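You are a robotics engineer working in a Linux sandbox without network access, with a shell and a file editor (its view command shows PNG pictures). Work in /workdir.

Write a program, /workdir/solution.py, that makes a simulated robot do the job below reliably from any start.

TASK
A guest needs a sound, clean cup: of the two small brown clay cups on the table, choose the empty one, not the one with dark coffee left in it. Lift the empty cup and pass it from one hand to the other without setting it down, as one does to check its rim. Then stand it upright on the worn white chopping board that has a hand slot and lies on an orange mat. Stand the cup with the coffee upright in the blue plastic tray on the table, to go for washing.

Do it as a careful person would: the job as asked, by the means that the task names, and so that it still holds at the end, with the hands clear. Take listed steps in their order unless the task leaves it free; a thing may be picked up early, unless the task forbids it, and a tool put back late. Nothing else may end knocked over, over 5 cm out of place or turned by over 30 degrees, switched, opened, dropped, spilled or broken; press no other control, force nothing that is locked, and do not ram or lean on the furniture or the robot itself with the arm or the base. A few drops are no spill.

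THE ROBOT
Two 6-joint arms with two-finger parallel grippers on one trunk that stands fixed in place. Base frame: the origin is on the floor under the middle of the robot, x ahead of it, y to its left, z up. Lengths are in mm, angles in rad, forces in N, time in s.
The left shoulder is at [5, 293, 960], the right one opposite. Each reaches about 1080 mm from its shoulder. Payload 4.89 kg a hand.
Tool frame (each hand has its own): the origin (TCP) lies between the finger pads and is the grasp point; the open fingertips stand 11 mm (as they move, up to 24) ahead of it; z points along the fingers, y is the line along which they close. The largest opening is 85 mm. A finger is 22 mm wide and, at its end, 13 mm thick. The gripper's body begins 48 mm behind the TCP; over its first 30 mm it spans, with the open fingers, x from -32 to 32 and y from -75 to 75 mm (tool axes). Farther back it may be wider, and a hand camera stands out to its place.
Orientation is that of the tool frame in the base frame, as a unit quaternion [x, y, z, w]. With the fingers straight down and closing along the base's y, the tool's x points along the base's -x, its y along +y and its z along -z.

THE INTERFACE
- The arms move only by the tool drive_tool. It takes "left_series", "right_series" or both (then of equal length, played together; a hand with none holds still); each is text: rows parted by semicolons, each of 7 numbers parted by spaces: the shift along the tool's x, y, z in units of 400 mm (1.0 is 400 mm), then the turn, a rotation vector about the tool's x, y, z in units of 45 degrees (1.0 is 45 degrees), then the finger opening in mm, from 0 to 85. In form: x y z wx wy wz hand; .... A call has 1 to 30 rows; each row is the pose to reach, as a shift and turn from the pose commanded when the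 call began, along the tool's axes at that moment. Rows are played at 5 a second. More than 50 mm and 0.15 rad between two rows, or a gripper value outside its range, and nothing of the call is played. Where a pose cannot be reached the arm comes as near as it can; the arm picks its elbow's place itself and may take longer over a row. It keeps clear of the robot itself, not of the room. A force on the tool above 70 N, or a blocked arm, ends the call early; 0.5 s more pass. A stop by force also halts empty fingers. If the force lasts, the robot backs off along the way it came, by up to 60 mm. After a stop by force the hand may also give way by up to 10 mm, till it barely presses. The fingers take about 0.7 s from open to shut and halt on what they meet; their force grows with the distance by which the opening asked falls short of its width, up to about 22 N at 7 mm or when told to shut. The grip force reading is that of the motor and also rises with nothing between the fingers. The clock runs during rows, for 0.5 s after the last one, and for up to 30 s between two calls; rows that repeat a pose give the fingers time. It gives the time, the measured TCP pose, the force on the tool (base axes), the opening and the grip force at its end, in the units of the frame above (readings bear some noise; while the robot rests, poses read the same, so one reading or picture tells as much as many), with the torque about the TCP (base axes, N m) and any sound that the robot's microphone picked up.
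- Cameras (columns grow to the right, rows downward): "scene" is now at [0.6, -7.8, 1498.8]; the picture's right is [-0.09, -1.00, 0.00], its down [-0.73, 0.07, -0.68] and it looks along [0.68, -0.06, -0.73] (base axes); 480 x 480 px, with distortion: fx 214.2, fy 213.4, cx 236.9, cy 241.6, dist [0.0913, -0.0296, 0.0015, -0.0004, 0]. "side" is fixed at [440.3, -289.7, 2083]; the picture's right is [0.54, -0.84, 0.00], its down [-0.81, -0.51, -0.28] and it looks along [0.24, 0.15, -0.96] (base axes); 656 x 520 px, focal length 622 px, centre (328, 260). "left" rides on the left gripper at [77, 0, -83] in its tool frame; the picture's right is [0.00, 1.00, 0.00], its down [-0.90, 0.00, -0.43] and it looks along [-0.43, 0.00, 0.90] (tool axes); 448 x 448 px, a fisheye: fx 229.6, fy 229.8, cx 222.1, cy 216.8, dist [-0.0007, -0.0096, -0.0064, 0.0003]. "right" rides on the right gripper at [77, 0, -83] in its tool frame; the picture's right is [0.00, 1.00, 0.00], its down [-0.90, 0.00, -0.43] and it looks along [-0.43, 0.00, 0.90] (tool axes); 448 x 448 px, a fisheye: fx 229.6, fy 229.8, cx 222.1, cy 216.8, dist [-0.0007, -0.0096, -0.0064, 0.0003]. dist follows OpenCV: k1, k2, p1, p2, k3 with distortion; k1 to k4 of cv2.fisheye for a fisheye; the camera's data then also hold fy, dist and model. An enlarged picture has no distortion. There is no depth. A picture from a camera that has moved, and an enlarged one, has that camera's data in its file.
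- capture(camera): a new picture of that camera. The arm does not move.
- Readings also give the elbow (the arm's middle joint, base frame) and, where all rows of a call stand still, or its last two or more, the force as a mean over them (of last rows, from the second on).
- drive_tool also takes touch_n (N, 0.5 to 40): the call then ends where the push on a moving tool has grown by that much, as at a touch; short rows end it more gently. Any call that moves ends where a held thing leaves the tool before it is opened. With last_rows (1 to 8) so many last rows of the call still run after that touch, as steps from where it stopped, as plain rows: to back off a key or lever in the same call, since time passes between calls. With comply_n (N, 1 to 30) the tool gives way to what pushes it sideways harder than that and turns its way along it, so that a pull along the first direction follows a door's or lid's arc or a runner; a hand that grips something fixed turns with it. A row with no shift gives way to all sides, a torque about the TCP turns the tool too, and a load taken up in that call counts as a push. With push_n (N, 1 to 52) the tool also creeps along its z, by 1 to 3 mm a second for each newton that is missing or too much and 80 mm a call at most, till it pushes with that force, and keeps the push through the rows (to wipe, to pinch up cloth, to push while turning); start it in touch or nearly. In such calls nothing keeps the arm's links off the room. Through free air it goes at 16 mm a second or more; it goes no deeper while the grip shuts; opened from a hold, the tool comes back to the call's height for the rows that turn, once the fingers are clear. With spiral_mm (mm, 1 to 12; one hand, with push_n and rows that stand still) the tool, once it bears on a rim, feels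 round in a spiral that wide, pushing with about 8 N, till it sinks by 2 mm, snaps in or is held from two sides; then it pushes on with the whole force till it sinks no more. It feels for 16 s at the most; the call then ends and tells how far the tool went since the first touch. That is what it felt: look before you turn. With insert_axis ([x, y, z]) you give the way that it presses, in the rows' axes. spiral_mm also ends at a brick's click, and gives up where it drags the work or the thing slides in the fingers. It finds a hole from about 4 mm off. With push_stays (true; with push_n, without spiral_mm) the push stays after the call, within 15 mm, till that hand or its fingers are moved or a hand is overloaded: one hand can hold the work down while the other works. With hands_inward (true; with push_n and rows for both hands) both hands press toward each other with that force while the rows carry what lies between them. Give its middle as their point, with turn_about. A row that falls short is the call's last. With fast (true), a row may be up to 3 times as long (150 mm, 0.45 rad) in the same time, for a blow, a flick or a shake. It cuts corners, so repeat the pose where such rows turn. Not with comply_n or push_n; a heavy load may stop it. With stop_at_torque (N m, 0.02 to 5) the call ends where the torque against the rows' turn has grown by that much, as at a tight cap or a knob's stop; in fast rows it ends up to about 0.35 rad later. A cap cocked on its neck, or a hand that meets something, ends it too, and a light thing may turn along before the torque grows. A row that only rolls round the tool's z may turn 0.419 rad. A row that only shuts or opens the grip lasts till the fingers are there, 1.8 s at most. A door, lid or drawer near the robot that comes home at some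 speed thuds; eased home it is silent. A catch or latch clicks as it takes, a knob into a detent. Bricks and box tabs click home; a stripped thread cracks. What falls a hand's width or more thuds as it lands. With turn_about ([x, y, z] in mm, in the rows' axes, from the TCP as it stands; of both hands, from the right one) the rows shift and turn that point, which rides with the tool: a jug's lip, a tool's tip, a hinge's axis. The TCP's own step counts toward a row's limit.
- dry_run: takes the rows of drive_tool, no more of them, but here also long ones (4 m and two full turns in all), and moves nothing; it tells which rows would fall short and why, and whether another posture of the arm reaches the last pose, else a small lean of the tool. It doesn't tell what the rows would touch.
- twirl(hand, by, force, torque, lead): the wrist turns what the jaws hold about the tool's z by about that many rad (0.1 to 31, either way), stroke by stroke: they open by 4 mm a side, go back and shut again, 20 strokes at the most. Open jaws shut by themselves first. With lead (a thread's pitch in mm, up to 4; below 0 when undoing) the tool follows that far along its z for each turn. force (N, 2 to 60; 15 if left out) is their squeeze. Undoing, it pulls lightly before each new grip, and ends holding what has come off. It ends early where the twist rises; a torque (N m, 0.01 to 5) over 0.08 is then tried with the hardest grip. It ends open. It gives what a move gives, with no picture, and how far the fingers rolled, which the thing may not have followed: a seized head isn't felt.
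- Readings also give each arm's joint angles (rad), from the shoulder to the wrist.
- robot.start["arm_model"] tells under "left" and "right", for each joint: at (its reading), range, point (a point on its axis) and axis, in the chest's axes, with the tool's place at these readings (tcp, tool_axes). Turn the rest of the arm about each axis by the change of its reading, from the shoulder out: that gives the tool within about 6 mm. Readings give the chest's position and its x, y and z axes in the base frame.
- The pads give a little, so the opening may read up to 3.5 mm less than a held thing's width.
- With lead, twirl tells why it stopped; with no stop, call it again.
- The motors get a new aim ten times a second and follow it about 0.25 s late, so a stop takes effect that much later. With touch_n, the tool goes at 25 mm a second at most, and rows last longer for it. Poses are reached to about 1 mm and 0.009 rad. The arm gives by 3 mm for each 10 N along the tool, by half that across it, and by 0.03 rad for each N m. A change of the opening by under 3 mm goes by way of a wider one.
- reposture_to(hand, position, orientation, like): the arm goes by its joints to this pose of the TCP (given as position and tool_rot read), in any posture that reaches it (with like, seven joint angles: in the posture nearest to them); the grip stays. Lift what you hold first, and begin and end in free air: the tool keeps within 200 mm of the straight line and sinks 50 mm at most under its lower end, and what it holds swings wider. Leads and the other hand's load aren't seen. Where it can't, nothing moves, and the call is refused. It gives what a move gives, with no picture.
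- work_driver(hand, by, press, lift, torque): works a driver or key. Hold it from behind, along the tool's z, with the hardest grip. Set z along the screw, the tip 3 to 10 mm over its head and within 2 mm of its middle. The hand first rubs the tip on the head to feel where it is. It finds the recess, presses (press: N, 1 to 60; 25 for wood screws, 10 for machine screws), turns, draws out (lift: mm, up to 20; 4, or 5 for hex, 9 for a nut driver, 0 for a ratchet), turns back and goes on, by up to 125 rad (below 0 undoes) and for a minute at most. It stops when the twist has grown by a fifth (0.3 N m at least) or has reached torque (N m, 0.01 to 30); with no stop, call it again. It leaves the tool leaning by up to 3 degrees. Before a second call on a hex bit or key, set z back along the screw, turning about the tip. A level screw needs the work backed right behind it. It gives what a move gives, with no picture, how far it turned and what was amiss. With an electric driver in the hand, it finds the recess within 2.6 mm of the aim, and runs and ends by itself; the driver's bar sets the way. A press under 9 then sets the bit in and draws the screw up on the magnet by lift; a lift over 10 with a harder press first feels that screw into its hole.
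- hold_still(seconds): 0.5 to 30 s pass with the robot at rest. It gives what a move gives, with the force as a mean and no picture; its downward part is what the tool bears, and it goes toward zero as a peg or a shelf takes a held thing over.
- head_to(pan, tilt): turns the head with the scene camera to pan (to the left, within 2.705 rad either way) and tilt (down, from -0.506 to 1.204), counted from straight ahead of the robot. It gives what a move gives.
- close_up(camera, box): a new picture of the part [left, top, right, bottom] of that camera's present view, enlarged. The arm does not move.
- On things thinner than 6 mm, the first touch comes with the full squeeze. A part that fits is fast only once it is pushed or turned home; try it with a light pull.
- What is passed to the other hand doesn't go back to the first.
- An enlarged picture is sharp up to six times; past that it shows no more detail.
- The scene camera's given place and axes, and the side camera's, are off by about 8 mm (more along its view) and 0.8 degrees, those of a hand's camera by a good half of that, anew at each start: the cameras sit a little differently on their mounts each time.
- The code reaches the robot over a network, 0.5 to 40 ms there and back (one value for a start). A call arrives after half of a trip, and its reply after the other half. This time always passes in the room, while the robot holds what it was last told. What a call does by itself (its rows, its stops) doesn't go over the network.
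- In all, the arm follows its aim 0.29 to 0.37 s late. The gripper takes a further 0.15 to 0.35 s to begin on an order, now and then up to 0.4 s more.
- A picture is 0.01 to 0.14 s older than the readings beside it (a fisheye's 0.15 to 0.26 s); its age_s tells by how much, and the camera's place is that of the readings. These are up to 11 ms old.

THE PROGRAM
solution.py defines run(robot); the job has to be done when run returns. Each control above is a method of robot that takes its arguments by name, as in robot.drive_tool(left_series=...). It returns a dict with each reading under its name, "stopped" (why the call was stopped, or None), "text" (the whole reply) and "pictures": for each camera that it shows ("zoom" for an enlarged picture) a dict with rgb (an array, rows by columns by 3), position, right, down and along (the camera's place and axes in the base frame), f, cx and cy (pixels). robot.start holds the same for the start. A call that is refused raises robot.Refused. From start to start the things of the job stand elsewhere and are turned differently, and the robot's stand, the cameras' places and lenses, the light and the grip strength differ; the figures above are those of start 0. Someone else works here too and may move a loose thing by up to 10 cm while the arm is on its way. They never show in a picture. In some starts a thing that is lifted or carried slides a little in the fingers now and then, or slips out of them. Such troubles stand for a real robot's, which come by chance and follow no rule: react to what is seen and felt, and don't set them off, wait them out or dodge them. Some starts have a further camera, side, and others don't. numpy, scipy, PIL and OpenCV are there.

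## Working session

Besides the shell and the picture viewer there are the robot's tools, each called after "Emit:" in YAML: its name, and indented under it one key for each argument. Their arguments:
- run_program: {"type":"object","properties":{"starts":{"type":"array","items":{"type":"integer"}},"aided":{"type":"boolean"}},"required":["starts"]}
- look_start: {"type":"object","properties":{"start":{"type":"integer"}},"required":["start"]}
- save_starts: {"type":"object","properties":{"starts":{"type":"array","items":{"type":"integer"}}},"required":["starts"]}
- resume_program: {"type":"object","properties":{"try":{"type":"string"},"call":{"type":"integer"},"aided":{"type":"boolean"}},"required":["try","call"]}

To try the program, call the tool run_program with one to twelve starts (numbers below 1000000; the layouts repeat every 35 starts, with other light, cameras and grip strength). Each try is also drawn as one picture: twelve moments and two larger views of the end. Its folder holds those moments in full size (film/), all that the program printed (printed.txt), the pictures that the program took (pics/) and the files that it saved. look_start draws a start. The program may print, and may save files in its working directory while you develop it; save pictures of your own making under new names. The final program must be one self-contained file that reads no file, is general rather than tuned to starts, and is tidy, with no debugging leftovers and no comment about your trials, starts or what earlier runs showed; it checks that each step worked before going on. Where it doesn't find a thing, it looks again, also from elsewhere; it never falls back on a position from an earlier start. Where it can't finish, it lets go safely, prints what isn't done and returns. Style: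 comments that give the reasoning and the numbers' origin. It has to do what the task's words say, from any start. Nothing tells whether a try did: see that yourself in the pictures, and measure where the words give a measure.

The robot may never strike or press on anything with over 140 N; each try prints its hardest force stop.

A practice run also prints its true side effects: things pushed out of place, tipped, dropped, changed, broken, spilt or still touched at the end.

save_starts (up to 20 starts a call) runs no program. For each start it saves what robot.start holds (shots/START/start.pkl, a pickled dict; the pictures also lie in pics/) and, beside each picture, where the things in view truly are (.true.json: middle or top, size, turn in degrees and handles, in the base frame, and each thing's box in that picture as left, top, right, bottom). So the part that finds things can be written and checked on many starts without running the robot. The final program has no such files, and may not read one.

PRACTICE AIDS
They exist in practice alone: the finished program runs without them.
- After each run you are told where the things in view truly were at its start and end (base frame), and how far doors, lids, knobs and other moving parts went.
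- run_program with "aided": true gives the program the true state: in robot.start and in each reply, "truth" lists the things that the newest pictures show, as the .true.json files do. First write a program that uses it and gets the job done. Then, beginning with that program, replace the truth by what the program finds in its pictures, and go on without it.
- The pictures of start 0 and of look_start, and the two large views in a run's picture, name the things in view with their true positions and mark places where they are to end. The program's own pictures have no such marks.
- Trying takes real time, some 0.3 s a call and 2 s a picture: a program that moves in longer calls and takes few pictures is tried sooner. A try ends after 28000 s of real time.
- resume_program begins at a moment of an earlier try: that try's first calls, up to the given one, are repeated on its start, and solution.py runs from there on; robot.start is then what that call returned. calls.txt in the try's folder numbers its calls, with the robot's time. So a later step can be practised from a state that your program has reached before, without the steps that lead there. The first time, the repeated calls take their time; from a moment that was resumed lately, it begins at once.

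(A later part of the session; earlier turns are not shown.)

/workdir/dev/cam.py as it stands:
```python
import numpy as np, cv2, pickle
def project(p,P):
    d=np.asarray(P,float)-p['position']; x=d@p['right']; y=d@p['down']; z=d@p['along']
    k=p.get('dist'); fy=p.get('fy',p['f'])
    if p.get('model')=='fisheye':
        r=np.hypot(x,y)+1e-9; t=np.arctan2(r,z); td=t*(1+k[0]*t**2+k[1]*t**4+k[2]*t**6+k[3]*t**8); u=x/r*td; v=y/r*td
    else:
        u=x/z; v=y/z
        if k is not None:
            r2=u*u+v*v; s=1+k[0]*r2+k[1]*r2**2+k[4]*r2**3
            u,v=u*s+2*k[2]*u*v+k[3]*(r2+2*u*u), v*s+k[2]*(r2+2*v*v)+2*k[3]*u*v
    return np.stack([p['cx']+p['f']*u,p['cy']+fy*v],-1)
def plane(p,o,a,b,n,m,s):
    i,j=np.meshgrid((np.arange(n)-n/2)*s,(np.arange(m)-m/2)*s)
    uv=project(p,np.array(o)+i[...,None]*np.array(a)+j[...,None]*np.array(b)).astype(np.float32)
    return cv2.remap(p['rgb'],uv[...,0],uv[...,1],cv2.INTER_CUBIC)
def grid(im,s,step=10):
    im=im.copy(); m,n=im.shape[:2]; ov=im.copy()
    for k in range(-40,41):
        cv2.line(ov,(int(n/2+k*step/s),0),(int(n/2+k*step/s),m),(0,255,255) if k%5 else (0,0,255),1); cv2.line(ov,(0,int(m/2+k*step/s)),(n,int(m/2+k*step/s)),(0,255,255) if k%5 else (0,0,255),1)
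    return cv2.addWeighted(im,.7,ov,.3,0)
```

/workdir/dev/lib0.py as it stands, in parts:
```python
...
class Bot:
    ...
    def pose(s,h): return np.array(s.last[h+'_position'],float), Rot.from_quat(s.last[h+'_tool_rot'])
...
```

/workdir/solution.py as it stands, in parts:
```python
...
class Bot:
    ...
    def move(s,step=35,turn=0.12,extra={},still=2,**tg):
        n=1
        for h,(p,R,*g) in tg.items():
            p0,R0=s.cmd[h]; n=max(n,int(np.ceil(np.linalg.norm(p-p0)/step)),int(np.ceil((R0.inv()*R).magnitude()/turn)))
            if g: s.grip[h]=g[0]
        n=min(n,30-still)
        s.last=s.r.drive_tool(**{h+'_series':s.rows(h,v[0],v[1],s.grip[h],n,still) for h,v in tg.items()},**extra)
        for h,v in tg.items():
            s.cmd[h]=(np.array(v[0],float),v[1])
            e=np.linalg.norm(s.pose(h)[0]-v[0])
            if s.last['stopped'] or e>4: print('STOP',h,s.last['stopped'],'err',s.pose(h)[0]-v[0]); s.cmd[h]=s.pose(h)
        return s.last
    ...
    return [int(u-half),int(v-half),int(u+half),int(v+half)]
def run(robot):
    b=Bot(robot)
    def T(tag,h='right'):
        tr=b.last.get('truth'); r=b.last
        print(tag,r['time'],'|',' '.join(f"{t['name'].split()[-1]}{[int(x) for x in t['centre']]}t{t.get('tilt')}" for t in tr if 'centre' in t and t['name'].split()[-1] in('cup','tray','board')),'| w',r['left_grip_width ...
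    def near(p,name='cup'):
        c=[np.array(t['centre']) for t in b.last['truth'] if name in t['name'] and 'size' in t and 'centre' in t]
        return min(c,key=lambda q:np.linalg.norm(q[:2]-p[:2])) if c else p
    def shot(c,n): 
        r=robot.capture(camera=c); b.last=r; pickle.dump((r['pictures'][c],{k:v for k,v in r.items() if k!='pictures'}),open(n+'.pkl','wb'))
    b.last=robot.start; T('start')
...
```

```bash
cd /workdir && python3 - <<'E'
s=open('solution.py').read()
s=s.replace("r=robot.capture(camera=c); b.last=r; pickle.dump((r['pictures'][c],{k:v for k,v in r.items() if k!='pictures'})","r=robot.capture(camera=c); b.last={**b.last,**r}; pickle.dump((r['pictures'][c],{k:v for k,v in b.last.items() if k!='pictures'})")
s=s.replace("def run(robot):\n","def run(robot):\n    import sys; sys.stdout=open('log.txt','w',buffering=1)\n")
s=s.replace("if s.last['stopped'] or e>4:","if s.last['stopped'] or e>8:")
s=s.replace("print('STOP',h,s.last['stopped'],","print('STOP',h,str(s.last['stopped'])[:110],")
open('solution.py','w').write(s)
E
cp solution.py dev/aided1.py
```

```text
(no output)
```

Emit:
run_program:
  starts: [1,2]
  aided: true

```text
start 1: the program ran to its end; ended at 86 s after 57 calls; force stops 0; side effects: none; picture: runs/007_start1/film.png
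truly, at the start (base frame, mm): clay salsa cup middle [657.0, 38.0, 926.0], turned -138.0 degrees; worn chopping board top [674.0, 373.0, 911.0], turned -93.0 degrees; clay salsa cup middle [743.0, -123.0, 926.0], turned -88.0 degrees; plastic tray middle [621.0, -563.0, 914.0], turned -95.0 degrees; worn chopping board middle [674.0, 373.0, 906.0], turned -93.0 degrees; third table drawer middle [684.0, 60.0, 782.0], slid to 0.0 (shut 0.0, open 330.0); tortilla press lever middle [920.0, -151.0, 1170.0], turned to 112.0 degrees (shut -1.0, open 112.0); masa ball middle [920.0, 7.0, 924.0]
truly, at the end (base frame, mm): clay salsa cup middle [603.0, 8.0, 926.0], turned -146.0 degrees; worn chopping board top [674.0, 373.0, 911.0], turned -93.0 degrees; clay salsa cup middle [626.0, -563.0, 930.0], turned -89.0 degrees; plastic tray middle [621.0, -563.0, 914.0], turned -95.0 degrees; non-slip mat middle [708.0, 488.0, 901.0], turned -85.0 degrees; worn chopping board middle [674.0, 373.0, 906.0], turned -93.0 degrees; second table drawer middle [684.0, 635.0, 782.0], slid to 0.0 (shut 0.0, open 330.0); plum tomato middle [772.0, 784.0, 929.0]; fourth table drawer middle [684.0, -515.0, 782.0], slid to 0.0 (shut 0.0, open 330.0); kitchen timer dial middle [860.0, -670.0, 948.0], turned to 0.0 degrees (shut 0.0, open 355.0); kitchen timer middle [860.0, -670.0, 917.0], turned -90.0 degrees; plum tomato middle [758.0, 853.0, 930.0]
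truly, parts that move: third table drawer slides from 0 (shut) to 330 (open) mm: 0 at the start, 0 to 0 on the way, 0 at the end; tortilla press lever turns from -1 (shut) to 112 (open) degrees: 112 at the start, 112 to 112 on the way, 112 at the end; kitchen timer dial turns from 0 (shut) to 355 (open) degrees: 0 at the start, 0 to 0 on the way, 0 at the end; fourth table drawer slides from 0 (shut) to 330 (open) mm: 0 at the start, 0 to 0 on the way, 0 at the end; second table drawer slides from 0 (shut) to 330 (open) mm: 0 at the start, 0 to 0 on the way, 0 at the end; kitchen scale tare button slides from 0 (shut) to 2 (open) mm: -0 at the start, -0 to -0 on the way, -0 at the end

start 2: the program ran to its end; ended at 83 s after 57 calls; force stops 0; side effects: none; picture: runs/007_start2/film.png
truly, at the start (base frame, mm): clay salsa cup middle [648.0, 65.0, 926.0], turned 26.0 degrees; worn chopping board top [774.0, 423.0, 911.0], turned -93.0 degrees; clay salsa cup middle [679.0, -117.0, 926.0], turned 118.0 degrees; plastic tray middle [750.0, -360.0, 914.0], turned -90.0 degrees; worn chopping board middle [774.0, 423.0, 906.0], turned -93.0 degrees
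truly, at the end (base frame, mm): clay salsa cup middle [776.0, 422.0, 937.0], turned 63.0 degrees; worn chopping board top [774.0, 423.0, 911.0], turned -93.0 degrees; clay salsa cup middle [750.0, -359.0, 930.0], turned 119.0 degrees; plastic tray middle [750.0, -360.0, 914.0], turned -90.0 degrees; worn chopping board middle [774.0, 423.0, 906.0], turned -93.0 degrees; non-slip mat middle [808.0, 538.0, 901.0], turned -85.0 degrees
truly, parts that move: fourth table drawer slides from 0 (shut) to 330 (open) mm: 0 at the start, 0 to 0 on the way, 0 at the end; third table drawer slides from 0 (shut) to 330 (open) mm: 0 at the start, 0 to 0 on the way, 0 at the end; tortilla press lever turns from -1 (shut) to 112 (open) degrees: 112 at the start, 112 to 112 on the way, 112 at the end; second table drawer slides from 0 (shut) to 330 (open) mm: 0 at the start, 0 to 0 on the way, 0 at the end; kitchen timer dial turns from 0 (shut) to 355 (open) degrees: 0 at the start, 0 to 0 on the way, 0 at the end
```

```bash
cd /workdir; for d in runs/007*; do echo $d; cat $d/log.txt | cut -c1-230; done
```

```text
runs/007_start1
start 0.0 | cup[657, 38, 926]t0 cup[743, -123, 926]t0 tray[621, -563, 914]t0 board[674, 373, 906]t0 | w 85.1 85.1 F None T [0.01, 0.03, 0.0] []
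survey 4.7 | cup[657, 38, 926]t0 cup[743, -123, 926]t0 tray[621, -563, 914]t0 board[674, 373, 906]t0 | w 85.1 85.1 F None T [0.02, -0.02, 0.01] ['taken']
far 9.3 | cup[657, 38, 926]t0 cup[743, -123, 926]t0 tray[621, -563, 914]t0 board[674, 373, 906]t0 | w 85.1 30.4 F [0.25, 0.58, 0.06] T [0.0, 0.01, -0.02] ['taken']
pre 10.8 | cup[608, 22, 926]t0 cup[743, -123, 926]t0 tray[621, -563, 914]t0 board[674, 373, 906]t0 | w 85.1 30.4 F [0.07, -0.17, 0.02] T [0.0, -0.01, -0.02] ['taken']
in 13.1 | cup[593, 4, 937]t40 cup[743, -123, 926]t0 tray[621, -563, 914]t0 board[674, 373, 906]t0 | w 85.1 30.7 F [0.31, -1.09, 5.03] T [0.0, 0.04, 0.03] ['taken']
shut 15.8 | cup[601, 12, 934]t22 cup[743, -123, 926]t0 tray[621, -563, 914]t0 board[674, 373, 906]t0 | w 85.1 0.0 F [0.2, 0.62, 1.33] T [0.0, -0.04, 0.0] []
up 18.5 | cup[603, 8, 926]t0 cup[743, -123, 926]t0 tray[621, -563, 914]t0 board[674, 373, 906]t0 | w 85.1 0.0 F [0.06, -0.21, 0.0] T [0.01, -0.02, 0.02] []
up 18.5 | cup[603, 8, 926]t0 cup[743, -123, 926]t0 tray[621, -563, 914]t0 board[674, 373, 906]t0 | w 85.1 0.0 F [0.06, -0.21, 0.0] T [0.01, -0.02, 0.02] ['taken']
meet 21.2 | cup[603, 8, 926]t0 cup[743, -123, 926]t0 tray[621, -563, 914]t0 board[674, 373, 906]t0 | w 85.1 0.0 F [-0.21, 0.17, 0.05] T [0.02, 0.01, 0.01] []
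hpre 24.8 | cup[603, 8, 926]t0 cup[743, -123, 926]t0 tray[621, -563, 914]t0 board[674, 373, 906]t0 | w 30.6 0.0 F [-0.01, 0.05, -0.02] T [0.03, 0.01, 0.01] ['taken']
hin 28.4 | cup[603, 8, 926]t0 cup[743, -123, 926]t0 tray[621, -563, 914]t0 board[674, 373, 906]t0 | w 30.6 0.0 F [-0.07, -0.25, -0.11] T [-0.01, 0.01, 0.02] ['taken']
both 30.7 | cup[603, 8, 926]t0 cup[743, -123, 926]t0 tray[621, -563, 914]t0 board[674, 373, 906]t0 | w 0.0 0.0 F [0.0, -0.21, 0.08] T [-0.01, -0.03, -0.03] []
rel 32.9 | cup[603, 8, 926]t0 cup[743, -123, 926]t0 tray[621, -563, 914]t0 board[674, 373, 906]t0 | w 0.0 29.9 F [0.01, -0.01, -0.18] T [0.01, 0.01, -0.02] []
got 35.4 | cup[603, 8, 926]t0 cup[743, -123, 926]t0 tray[621, -563, 914]t0 board[674, 373, 906]t0 | w 0.0 29.9 F [-0.14, 0.12, 0.07] T [0.01, -0.03, -0.01] ['taken']
overboard 43.2 | cup[603, 8, 926]t0 cup[743, -123, 926]t0 tray[621, -563, 914]t0 board[674, 373, 906]t0 | w 0.0 29.9 F [0.12, -0.13, -0.09] T [0.0, 0.01, 0.02] []
overboard 43.2 | cup[603, 8, 926]t0 cup[743, -123, 926]t0 tray[621, -563, 914]t0 board[674, 373, 906]t0 | w 0.0 29.9 F [0.12, -0.13, -0.09] T [0.0, 0.01, 0.02] ['taken']
down 48.0 | cup[603, 8, 926]t0 cup[743, -123, 926]t0 tray[621, -563, 914]t0 board[674, 373, 906]t0 | w 0.0 29.9 F [0.11, -0.2, -0.24] T [0.03, -0.02, 0.01] []
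placed 53.0 | cup[603, 8, 926]t0 cup[743, -123, 926]t0 tray[621, -563, 914]t0 board[674, 373, 906]t0 | w 30.0 29.9 F [-0.19, 0.24, 0.23] T [0.01, -0.01, -0.01] ['taken']
far 59.2 | cup[603, 8, 926]t0 cup[743, -123, 926]t0 tray[621, -563, 914]t0 board[674, 373, 906]t0 | w 30.0 29.9 F [0.42, -0.04, 0.23] T [0.02, 0.04, -0.02] ['taken']
pre 60.6 | cup[603, 8, 926]t0 cup[743, -123, 926]t0 tray[621, -563, 914]t0 board[674, 373, 906]t0 | w 30.0 29.9 F [0.46, 0.19, -0.45] T [0.0, 0.0, 0.01] ['taken']
in 63.0 | cup[603, 8, 926]t0 cup[743, -123, 926]t0 tray[621, -563, 914]t0 board[674, 373, 906]t0 | w 30.0 29.9 F [-0.06, 0.69, -0.29] T [0.01, 0.02, -0.02] ['taken']
shut 65.5 | cup[603, 8, 926]t0 cup[744, -121, 926]t1 tray[621, -563, 914]t0 board[674, 373, 906]t0 | w 30.0 6.4 F [-0.26, -0.24, -0.01] T [-0.01, 0.09, 0.01] []
up 68.1 | cup[603, 8, 926]t0 cup[745, -121, 969]t6 tray[621, -563, 914]t0 board[674, 373, 906]t0 | w 30.0 6.4 F [-0.05, -0.06, -2.94] T [0.0, 0.13, -0.02] []
up 68.1 | cup[603, 8, 926]t0 cup[745, -121, 969]t6 tray[621, -563, 914]t0 board[674, 373, 906]t0 | w 30.0 6.4 F [-0.05, -0.06, -2.94] T [0.0, 0.13, -0.02] ['taken']
overtray 74.3 | cup[603, 8, 926]t0 cup[622, -562, 965]t3 tray[621, -563, 914]t0 board[674, 373, 906]t0 | w 30.0 5.5 F [0.05, -0.06, -3.04] T [0.01, 0.17, 0.01] []
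overtray 74.3 | cup[603, 8, 926]t0 cup[622, -562, 965]t3 tray[621, -563, 914]t0 board[674, 373, 906]t0 | w 30.0 5.5 F [0.05, -0.06, -3.04] T [0.01, 0.17, 0.01] ['taken']
STOP right stopped in row 4 (right hand): the force on the tool changed by as much as was asked; the commanded pose now l err [ 0.63 -0.4  21.68]
down 77.5 | cup[603, 8, 926]t0 cup[626, -563, 930]t1 tray[621, -563, 914]t0 board[674, 373, 906]t0 | w 30.0 5.2 F None T [-0.05, 0.07, 0.01] []
placed 82.2 | cup[603, 8, 926]t0 cup[626, -563, 930]t0 tray[621, -563, 914]t0 board[674, 373, 906]t0 | w 30.0 29.9 F [-0.5, 0.15, 0.05] T [0.0, 0.03, 0.07] ['taken']
runs/007_start2
start 0.0 | cup[648, 65, 926]t0 cup[679, -117, 926]t0 tray[750, -360, 914]t0 board[774, 423, 906]t0 | w 85.4 85.1 F None T [-0.04, 0.02, -0.02] []
survey 3.9 | cup[648, 65, 926]t0 cup[679, -117, 926]t0 tray[750, -360, 914]t0 board[774, 423, 906]t0 | w 85.4 85.1 F None T [-0.02, -0.01, -0.02] ['taken']
far 8.4 | cup[648, 65, 926]t0 cup[679, -117, 926]t0 tray[750, -360, 914]t0 board[774, 423, 906]t0 | w 85.4 30.0 F [0.1, 0.85, -0.16] T [0.01, 0.01, 0.01] ['taken']
pre 9.9 | cup[648, 65, 926]t0 cup[679, -117, 926]t0 tray[750, -360, 914]t0 board[774, 423, 906]t0 | w 85.4 30.0 F [0.43, 0.55, -0.11] T [0.01, 0.01, 0.01] ['taken']
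in 12.1 | cup[648, 65, 926]t0 cup[679, -117, 926]t0 tray[750, -360, 914]t0 board[774, 423, 906]t0 | w 85.4 30.0 F [0.08, 0.05, 0.05] T [-0.01, -0.01, 0.01] ['taken']
shut 14.6 | cup[647, 65, 927]t2 cup[679, -117, 926]t0 tray[750, -360, 914]t0 board[774, 423, 906]t0 | w 85.4 7.4 F [-0.48, 0.13, -0.03] T [-0.05, 0.07, 0.03] []
up 17.2 | cup[648, 64, 989]t2 cup[679, -117, 926]t0 tray[750, -360, 914]t0 board[774, 423, 906]t0 | w 85.4 7.4 F [-0.17, 0.01, -2.31] T [-0.11, 0.11, 0.04] []
up 17.2 | cup[648, 64, 989]t2 cup[679, -117, 926]t0 tray[750, -360, 914]t0 board[774, 423, 906]t0 | w 85.4 7.4 F [-0.17, 0.01, -2.31] T [-0.11, 0.11, 0.04] ['taken']
meet 19.9 | cup[648, 60, 993]t2 cup[679, -117, 926]t0 tray[750, -360, 914]t0 board[774, 423, 906]t0 | w 85.4 7.4 F [0.04, 0.02, -2.53] T [-0.14, 0.06, 0.03] []
hpre 23.3 | cup[648, 60, 993]t2 cup[679, -117, 926]t0 tray[750, -360, 914]t0 board[774, 423, 906]t0 | w 30.3 7.4 F [-0.17, 0.01, -2.58] T [-0.13, -0.05, -0.03] ['taken']
hin 26.8 | cup[648, 60, 993]t2 cup[679, -117, 926]t0 tray[750, -360, 914]t0 board[774, 423, 906]t0 | w 30.3 7.4 F [-0.16, -0.11, 0.34] T [0.01, 0.02, -0.03] ['taken']
both 29.0 | cup[648, 60, 992]t1 cup[679, -117, 926]t0 tray[750, -360, 914]t0 board[774, 423, 906]t0 | w 8.4 7.9 F [-0.96, -2.61, 0.05] T [0.71, -0.13, -0.12] []
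rel 31.3 | cup[648, 60, 995]t2 cup[679, -117, 926]t0 tray[750, -360, 914]t0 board[774, 423, 906]t0 | w 8.1 30.3 F [-0.22, -0.47, -0.12] T [0.12, -0.03, -0.02] []
got 33.7 | cup[648, 60, 995]t2 cup[679, -117, 926]t0 tray[750, -360, 914]t0 board[774, 423, 906]t0 | w 8.1 30.3 F [-0.12, 0.05, 0.17] T [0.11, -0.04, -0.01] ['taken']
overboard 42.0 | cup[777, 423, 990]t2 cup[679, -117, 926]t0 tray[750, -360, 914]t0 board[774, 423, 906]t0 | w 8.1 30.3 F [0.03, 0.08, -0.2] T [0.12, 0.01, -0.01] []
overboard 42.0 | cup[777, 423, 990]t2 cup[679, -117, 926]t0 tray[750, -360, 914]t0 board[774, 423, 906]t0 | w 8.1 30.3 F [0.03, 0.08, -0.2] T [0.12, 0.01, -0.01] ['taken']
STOP left stopped in row 9 (left hand): the force on the tool changed by as much as was asked; the commanded pose now li err [ 0.31 -0.76  6.32]
down 46.3 | cup[775, 423, 938]t2 cup[679, -117, 926]t0 tray[750, -360, 914]t0 board[774, 423, 906]t0 | w 8.1 30.3 F None T [0.07, 0.01, 0.0] []
placed 51.1 | cup[776, 422, 937]t0 cup[679, -117, 926]t0 tray[750, -360, 914]t0 board[774, 423, 906]t0 | w 30.5 30.3 F [-0.23, -0.07, 0.26] T [0.01, 0.05, 0.0] ['taken']
far 57.6 | cup[776, 422, 937]t0 cup[679, -117, 926]t0 tray[750, -360, 914]t0 board[774, 423, 906]t0 | w 30.5 30.3 F [0.52, -0.04, 0.39] T [-0.04, -0.02, -0.01] ['taken']
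pre 59.1 | cup[776, 422, 937]t0 cup[679, -117, 926]t0 tray[750, -360, 914]t0 board[774, 423, 906]t0 | w 30.5 30.3 F [0.3, 0.0, -0.1] T [-0.01, 0.0, 0.01] ['taken']
in 61.3 | cup[776, 422, 937]t0 cup[679, -117, 926]t0 tray[750, -360, 914]t0 board[774, 423, 906]t0 | w 30.5 30.3 F [0.04, 0.02, 0.11] T [0.01, 0.01, -0.02] ['taken']
shut 63.8 | cup[776, 422, 937]t0 cup[677, -115, 926]t1 tray[750, -360, 914]t0 board[774, 423, 906]t0 | w 30.5 6.5 F [0.29, -0.13, 0.99] T [0.02, 0.03, -0.01] []
up 66.4 | cup[776, 422, 937]t0 cup[678, -116, 985]t1 tray[750, -360, 914]t0 board[774, 423, 906]t0 | w 30.5 6.5 F [-0.09, -0.21, -2.65] T [0.01, 0.14, 0.01] []
up 66.4 | cup[776, 422, 937]t0 cup[678, -116, 985]t1 tray[750, -360, 914]t0 board[774, 423, 906]t0 | w 30.5 6.5 F [-0.09, -0.21, -2.65] T [0.01, 0.14, 0.01] ['taken']
overtray 70.5 | cup[776, 422, 937]t0 cup[750, -359, 979]t1 tray[750, -360, 914]t0 board[774, 423, 906]t0 | w 30.5 6.5 F [-0.06, -0.12, -3.11] T [-0.02, 0.14, 0.02] []
overtray 70.5 | cup[776, 422, 937]t0 cup[750, -359, 979]t1 tray[750, -360, 914]t0 board[774, 423, 906]t0 | w 30.5 6.5 F [-0.06, -0.12, -3.11] T [-0.02, 0.14, 0.02] ['taken']
STOP right stopped in row 7 (right hand): the force on the tool changed by as much as was asked; the commanded pose now l err [-0.87  1.2   8.98]
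down 74.3 | cup[776, 422, 937]t0 cup[750, -359, 930]t1 tray[750, -360, 914]t0 board[774, 423, 906]t0 | w 30.5 6.5 F None T [0.03, 0.12, 0.0] []
placed 78.8 | cup[776, 422, 937]t0 cup[750, -359, 930]t0 tray[750, -360, 914]t0 board[774, 423, 906]t0 | w 30.5 30.0 F [-0.08, -0.11, 0.52] T [0.0, 0.01, -0.04] ['taken']
```

```bash
cd /workdir; cat > dev/pk.py <<'E'
import sys,pickle,cv2,numpy as np
out,cols,sz=sys.argv[1],int(sys.argv[2]),int(sys.argv[3]); ims=[]
for f in sys.argv[4:]:
    im=pickle.load(open(f,'rb'))[0]['rgb'][...,::-1]; im=cv2.resize(im,(sz,sz),interpolation=cv2.INTER_AREA).copy(); cv2.putText(im,f[5:-4],(3,14),0,.45,(0,255,0),1); ims.append(im)
while len(ims)%cols: ims.append(np.zeros((sz,sz,3),np.uint8))
cv2.imwrite(out,np.vstack([np.hstack(ims[i:i+cols]) for i in range(0,len(ims),cols)]))
E
a=runs/007_start1; b=runs/007_start2; python3 dev/pk.py dev/m.png 4 400 $b/{survey,zoom,cal_l,efar,h_l,h_r,hin_l,got,ob_l,ob_s,ot_r,ot_s}.pkl $a/{cpre,cin,cup,ot_r}.pkl; python3 -c "
import pickle
for n in ('got','ob_l','cup'):
    r=pickle.load(open('$b/'+n+'.pkl','rb'))[1]; print({k:v for k,v in r.items() if 'force' in k})"
```

```text
{'left_force': [0.6, -0.5, -0.3], 'left_mean force': [-0.12, 0.05, 0.17], 'left_finger_force': 42.7, 'right_force': [0.5, 0.2, 0.6], 'right_mean force': [-0.22, 0.0, 0.02], 'right_finger_force': 0.1}
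{'left_force': [-0.7, 0.5, -1.1], 'left_mean force': [0.03, 0.08, -0.2], 'left_finger_force': 43.0, 'right_force': [-0.2, -1.4, 0.2], 'right_mean force': [-0.02, 0.12, 0.02], 'right_finger_force': 0.2}
{'left_force': [-0.4, -0.3, -0.2], 'left_mean force': [-0.25, 0.1, 0.09], 'left_finger_force': 0.0, 'right_force': [0.6, -0.2, -2.9], 'right_mean force': [-0.09, -0.21, -2.65], 'right_finger_force': 42.7}
```

View /workdir/dev/m.png

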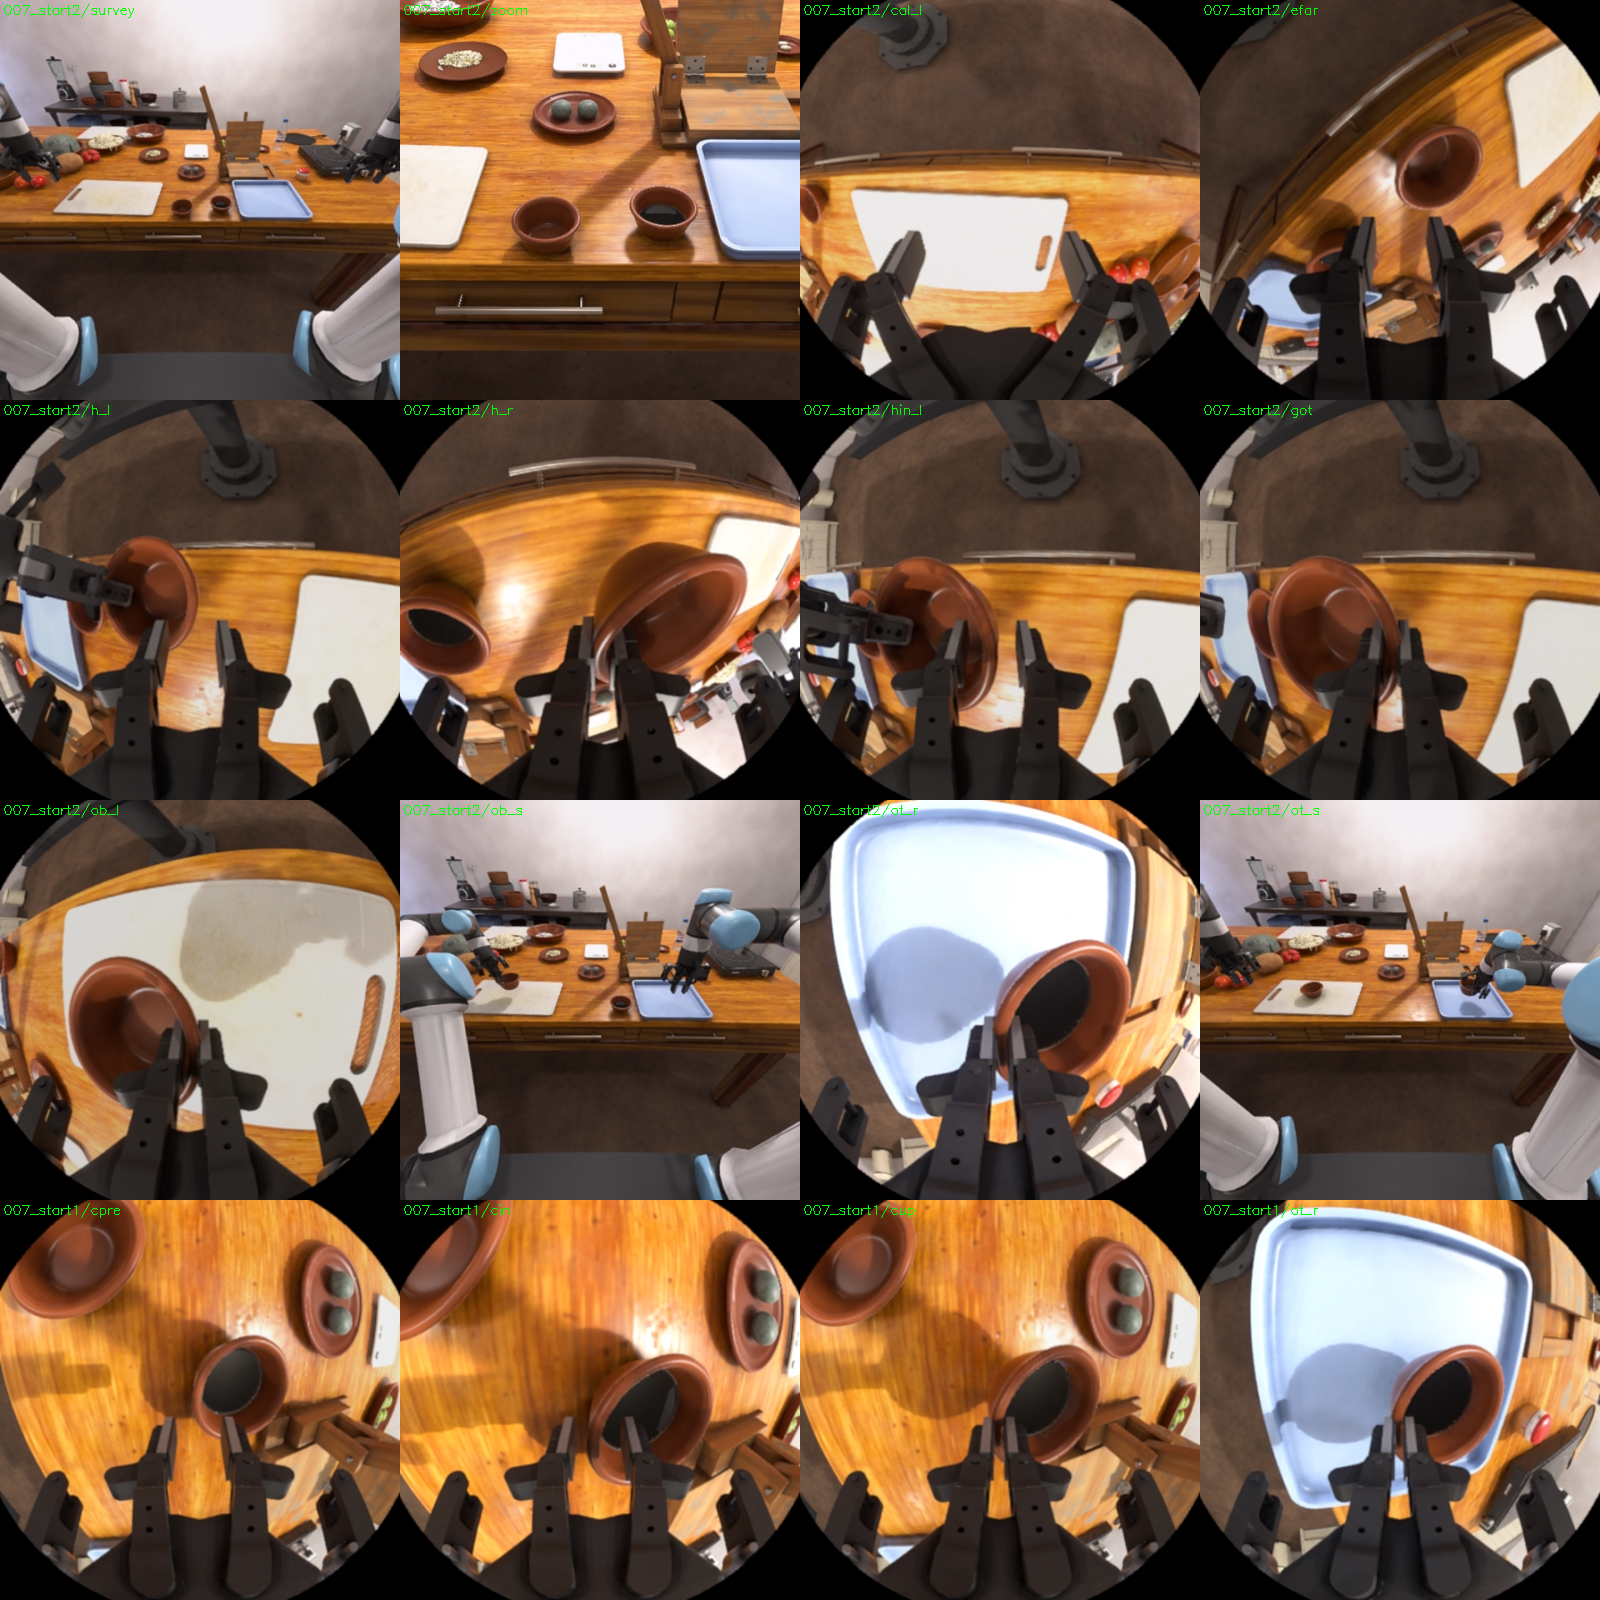

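```bash
cd /workdir; cat > dev/t2.py <<'E'
import sys; sys.path.insert(0,'dev')
from cam import *
from scipy.spatial.transform import Rotation as Rot
ims=[]
for f,h in [('runs/007_start2/cal_l.pkl','left'),('runs/007_start2/cal_r.pkl','right'),('runs/007_start1/cal_l.pkl','left')]:
    p,r=pickle.load(open(f,'rb')); R=Rot.from_quat(r[h+'_tool_rot']); t=np.array(r[h+'_position']); w=r[h+'_grip_width']/2
    print(R.inv().apply(p['position']-t),R.inv().apply(p['along']),w)
    im=cv2.resize(p['rgb'][240:360,100:350],None,fx=6,fy=6,interpolation=cv2.INTER_CUBIC)
    for s in(-1,1):
        P=np.array([[-11,w,-26],[-11,w,11],[11,w,11],[11,w+6.5,11],[11,w+6.5,-26]])*[1,s,1]
        uv=(project(p,R.apply(P)+t)-[100,240]+.5)*6
        cv2.polylines(im,[uv.astype(np.int32)],False,(0,255,0),1)
    ims.append(im[:560])
cv2.imwrite('dev/m.png',cv2.resize(np.vstack(ims),None,fx=.75,fy=.75)[...,::-1])
E
python3 dev/t2.py
```

```text
[ 77.3  -0.3 -82.6] [-4.307e-01 -7.000e-04  9.025e-01] 42.7
[ 77.1  -0.5 -83. ] [-4.304e-01 -8.000e-04  9.026e-01] 42.55
[ 76.8  -0.1 -82.7] [-4.296e-01 -2.000e-04  9.030e-01] 42.55
```

View /workdir/dev/m.png

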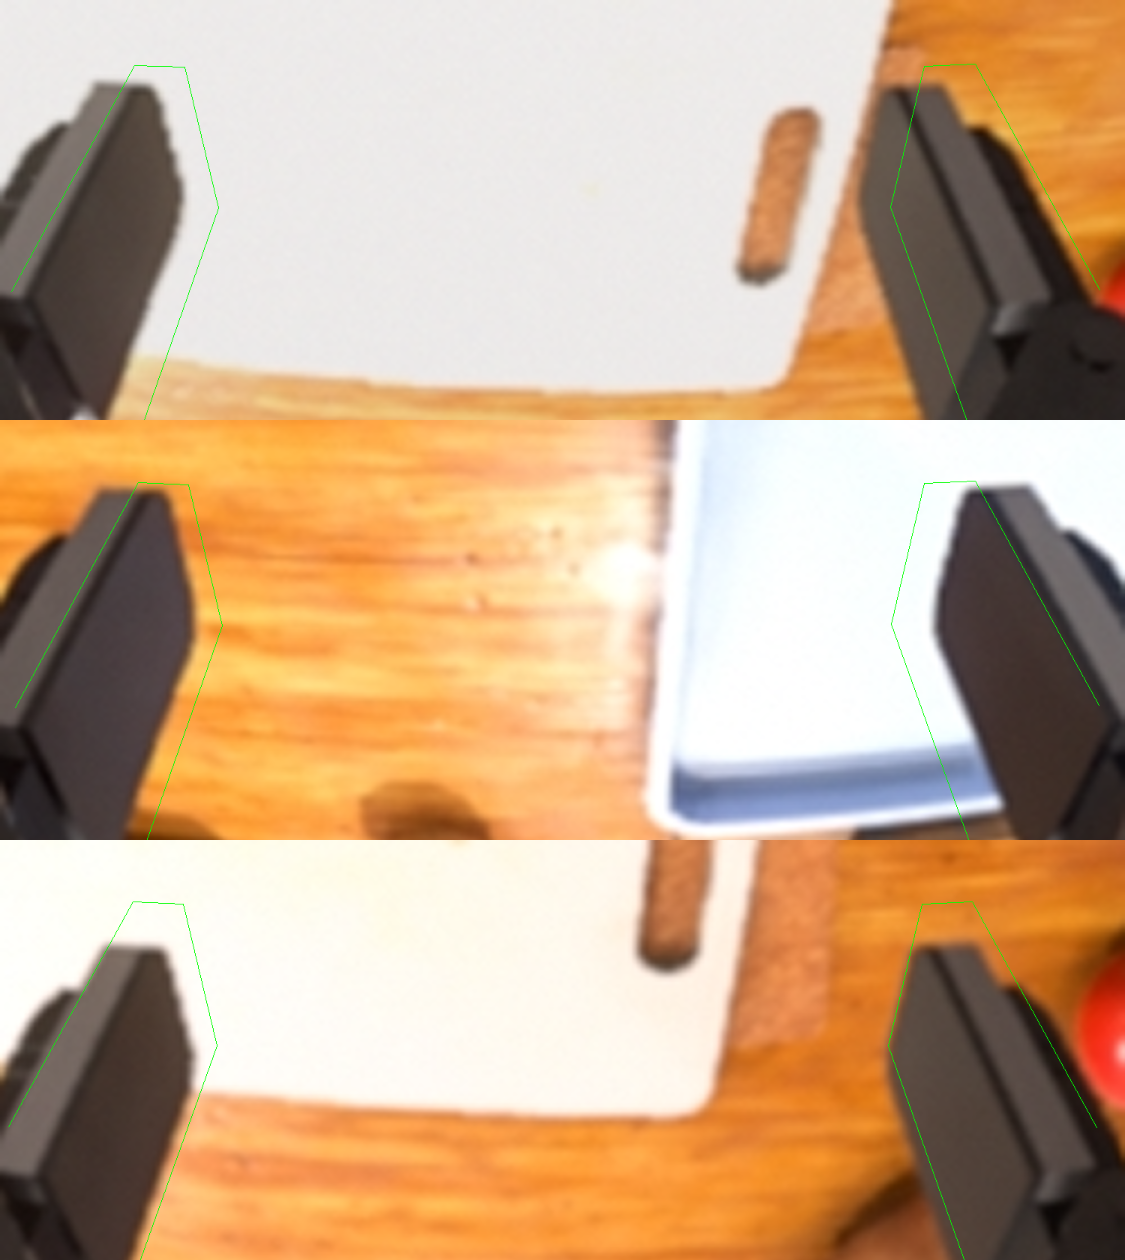

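```bash
cd /workdir; cat > dev/vision.py <<'E'
import cv2
import numpy as np
from scipy.spatial.transform import Rotation

UP = np.array([0.0, 0.0, 1.0])
TABLE_Z = 900.0
LIP_Z = 49.0
LIP_R = 54.3
CUP_RINGS = np.array([(54.3, 0.0), (53.3, 2.2), (51.5, 3.0), (53.0, -3.0),
                      (44.5, -29.0), (38.5, -43.0), (35.0, -48.0)])


class Pose:
    """A frame (or a stack of frames): origin p, and axes as the columns of R."""

    def __init__(self, p, R=np.eye(3)):
        self.p, self.R = np.asarray(p, float), np.asarray(R, float)

    def __mul__(self, other):
        return Pose(self.p + (self.R @ other.p[..., None])[..., 0], self.R @ other.R)

    def inverse(self):
        back = np.swapaxes(self.R, -1, -2)
        return Pose(-(back @ self.p[..., None])[..., 0], back)

    def place(self, points):
        """Rows of points given in this frame, in the outer frame."""
        return points @ np.swapaxes(self.R, -1, -2) + self.p[..., None, :]


def nudge(x):
    x = np.asarray(x, float)
    return Pose(x[..., :3], Rotation.from_rotvec(x[..., 3:], degrees=True).as_matrix())


class View:
    def __init__(self, picture):
        self.lens = picture
        self.pose = Pose(picture["position"],
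                         np.column_stack([picture[k] for k in ("right", "down", "along")]))
        self.rgb = np.asarray(picture["rgb"], np.float32)

    def pixels(self, points):
        lens = self.lens
        x, y, z = np.moveaxis((points - self.pose.p) @ self.pose.R, -1, 0)
        k = lens.get("dist")
        if lens.get("model") == "fisheye":
            r = np.hypot(x, y) + 1e-9
            t = np.minimum(np.arctan2(r, z), 1.4)
            s = t * np.polyval([*k[::-1], 1.0], t * t) / r
            u, v = x * s, y * s
        else:
            z = np.maximum(z, 1e-3)
            u, v = np.clip(x / z, -1.5, 1.5), np.clip(y / z, -1.5, 1.5)
            if k is not None:
                r2 = u * u + v * v
                s = np.polyval([k[4], k[1], k[0], 1.0], r2)
                u, v = (u * s + 2 * k[2] * u * v + k[3] * (r2 + 2 * u * u),
                        v * s + 2 * k[3] * u * v + k[2] * (r2 + 2 * v * v))
        return lens["cx"] + lens["f"] * u, lens["cy"] + lens.get("fy", lens["f"]) * v

    def colours(self, points):
        u, v = self.pixels(points)
        return cv2.remap(self.rgb, np.atleast_2d(u).astype(np.float32),
                         np.atleast_2d(v).astype(np.float32), cv2.INTER_LINEAR)


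def clay(rgb):
    return (rgb[..., 0] - 2 * rgb[..., 1] + rgb[..., 2]) / (rgb.sum(-1) + 30)


def warmth(rgb):
    return (rgb[..., 0] - rgb[..., 2]) / (rgb.sum(-1) + 30)


def best_fit(score, reach, first=2000, rounds=14, count=200, keep=24):
    rng = np.random.default_rng(0)
    x = rng.uniform(-1, 1, (first, len(reach))) * reach
    x[0] = 0
    for k in range(rounds):
        s = score(x, max(0.0, 1 - k / (rounds - 5)))
        best = x[np.argsort(-s)[:keep]]
        a, b, c = best[rng.integers(keep, size=(3, count))]
        a = (a + best[0]) / 2 if k > 3 else a
        x = np.vstack([best, np.clip(a + rng.uniform(0.3, 1.0, (count, 1)) * (b - c)
                                     + rng.normal(size=a.shape) * reach * 0.03 * 0.75 ** k, -reach, reach)])
    return best[0]


def cup_outline(cups, eye, count=48):
    """Points of the silhouette and outward normals, in the lip's plane."""
    turn = np.arange(count) * 2 * np.pi / count
    normal = np.column_stack([np.cos(turn), np.sin(turn), np.zeros(count)])
    eye = (cups.inverse() * Pose(eye)).p
    height = np.maximum(eye[..., 2:], 10.0)
    scale = height / (height - CUP_RINGS[:, 1])                 # (n, rings)
    toward = eye @ normal.T                                     # (n, count)
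    support = (1 - scale)[..., None] * toward[:, None] + (scale * CUP_RINGS[:, 0])[..., None]
    ring = support.argmax(1)
    scale = np.take_along_axis(scale, ring, 1)[..., None]
    points = (1 - scale) * (eye * [1, 1, 0])[:, None] + scale * CUP_RINGS[ring, :1] * normal
    return cups.place(points), normal @ np.swapaxes(cups.R, -1, -2)


def cup_edge(view, cups, gap, count=48):
    points, normals = cup_outline(cups, view.pose.p, count)
    inner, outer = view.colours(points - gap * normals), view.colours(points + gap * normals)
    is_clay = np.clip((clay(inner) - 0.02) / 0.08, 0, 1)
    tint = np.tanh((clay(inner) - clay(outer)) / 0.12)
    step = np.tanh(np.linalg.norm(inner - outer, axis=-1) / 80) * np.clip(0.5 + 2 * tint, 0, 1)
    return is_clay * (tint + step) / 2


def fit_cup(views, pivot, guess, reach, sway, wide=6.0):
    reach = np.array(reach, float)
    local = pivot.inverse() * guess

    def score(x, coarse):
        cups = pivot * nudge(x) * local
        total = 0
        for v in views:
            fine = max(1.0, 1.3 * np.linalg.norm(v.pose.p - guess.p) / v.lens["f"])
            total = total + cup_edge(v, cups, fine + coarse * wide).mean(-1)
        return total / len(views) - sway * ((x / np.maximum(reach, 1e-6)) ** 2).sum(-1)

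    x = best_fit(score, reach)
    return pivot * nudge(x) * local, score(x[None], 0.3)[0], x


def pad_outline(width):
    w = width / 2
    corners = np.array([(-11, w, -20), (-11, w, 11), (11, w, 11), (11, w + 6.5, 11), (11, w + 6.5, 3)], float)
    t = np.linspace(0.15, 0.85, 7)[:, None]
    side = np.vstack([a + t * (b - a) for a, b in zip(corners[:-1], corners[1:])])
    out = np.repeat([(-.7, -.7, 0), (0, -1, 0), (0.7, 0, 0.7), (0, 1, 0)], len(t), axis=0)
    return np.vstack([side, side * [1, -1, 1]]), np.vstack([out, out * [1, -1, 1]])


def mount_error(view, tool, width, model=None):
    points, out = pad_outline(width) if model is None else model
    camera = tool.inverse() * view.pose
    reach = np.array([12, 12, 12, 1.2, 1.2, 1.2])

    def score(x, coarse):
        seen_as = view.pose * (camera * nudge(x)).inverse()
        gap = 0.6 + 2.5 * coarse
        dark, light = (view.colours(seen_as.place(points + s * gap * out)).max(-1) for s in (-1, 1))
        return np.tanh((light - dark) / 120).mean(-1) - 0.02 * ((x / reach) ** 2).sum(-1)

    x = best_fit(score, reach)
    return x, score(x[None], 0.3)[0]
E
cat > dev/t3.py <<'E'
import sys,time,pickle; sys.path.insert(0,'dev')
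from vision import *
np.set_printoptions(precision=2,suppress=True,linewidth=200)
X=[]
t=time.time()
for i in range(40):
    s=pickle.load(open(f'shots/{i}/start.pkl','rb'))
    for h in('left','right'):
        tool=Pose(s[h+'_position'],Rotation.from_quat(s[h+'_tool_rot']).as_matrix())
        x,q=mount_error(View(s['pictures'][h]),tool,s[h+'_grip_width']); X.append([*x,q])
X=np.array(X); print(time.time()-t); print(X[:8]); print(np.sort(X[:,6])); g=X[:,6]>.5
print(X[g].mean(0),X[g].std(0))
for i in (1,2):
  for h in('left','right'):
    p,s=pickle.load(open(f'runs/007_start{i}/cal_{h[0]}.pkl','rb')); tool=Pose(s[h+'_position'],Rotation.from_quat(s[h+'_tool_rot']).as_matrix())
    print(mount_error(View(p),tool,s[h+'_grip_width']))
E
python3 dev/t3.py
```

```text
12.707962989807129
[[-0.66 -6.42 -8.16  0.28  0.02 -0.32  0.51]
 [ 6.86 -0.81  5.07  0.16 -0.03  0.09  0.73]
 [ 1.34 -3.71  3.78  0.23  0.08  0.26  0.69]
 [ 0.84 -0.82 -4.98  0.1  -0.23  0.16  0.64]
 [ 3.49 -1.56 -0.95  0.14  0.09 -0.54  0.54]
 [-0.7   2.39 11.25  0.07  0.07  0.37  0.67]
 [ 0.83 -1.   -5.64  0.03  0.3   0.23  0.66]
 [ 0.36 -3.43 11.77  0.11  0.04 -0.22  0.63]]
[0.41 0.47 0.5  0.51 0.51 0.52 0.52 0.53 0.54 0.54 0.54 0.54 0.55 0.56 0.57 0.58 0.58 0.59 0.59 0.6  0.61 0.62 0.62 0.62 0.62 0.63 0.63 0.63 0.63 0.64 0.64 0.64 0.65 0.66 0.66 0.66 0.66 0.67 0.67
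 0.67 0.67 0.67 0.67 0.68 0.68 0.68 0.68 0.69 0.69 0.7  0.7  0.7  0.71 0.72 0.73 0.73 0.73 0.74 0.74 0.74 0.74 0.75 0.75 0.75 0.76 0.76 0.76 0.77 0.77 0.77 0.78 0.78 0.79 0.79 0.79 0.79 0.8  0.81
 0.81 0.82]
[ 0.61 -1.19  0.34  0.1   0.03  0.06  0.67] [2.55 2.59 5.32 0.18 0.24 0.39 0.09]
(array([ 1.58, -3.58,  4.02,  0.19,  0.08,  0.27]), np.float64(0.7457921824747348))
(array([ 0.12, -1.03, -4.61,  0.1 ,  0.13,  0.12]), np.float64(0.7037271714081814))
(array([ 3.82, -1.6 ,  0.08,  0.1 ,  0.29, -0.1 ]), np.float64(0.7383639480042431))
(array([-1.32,  1.92, 11.59,  0.16,  0.17,  0.03]), np.float64(0.8127247985276972))
```

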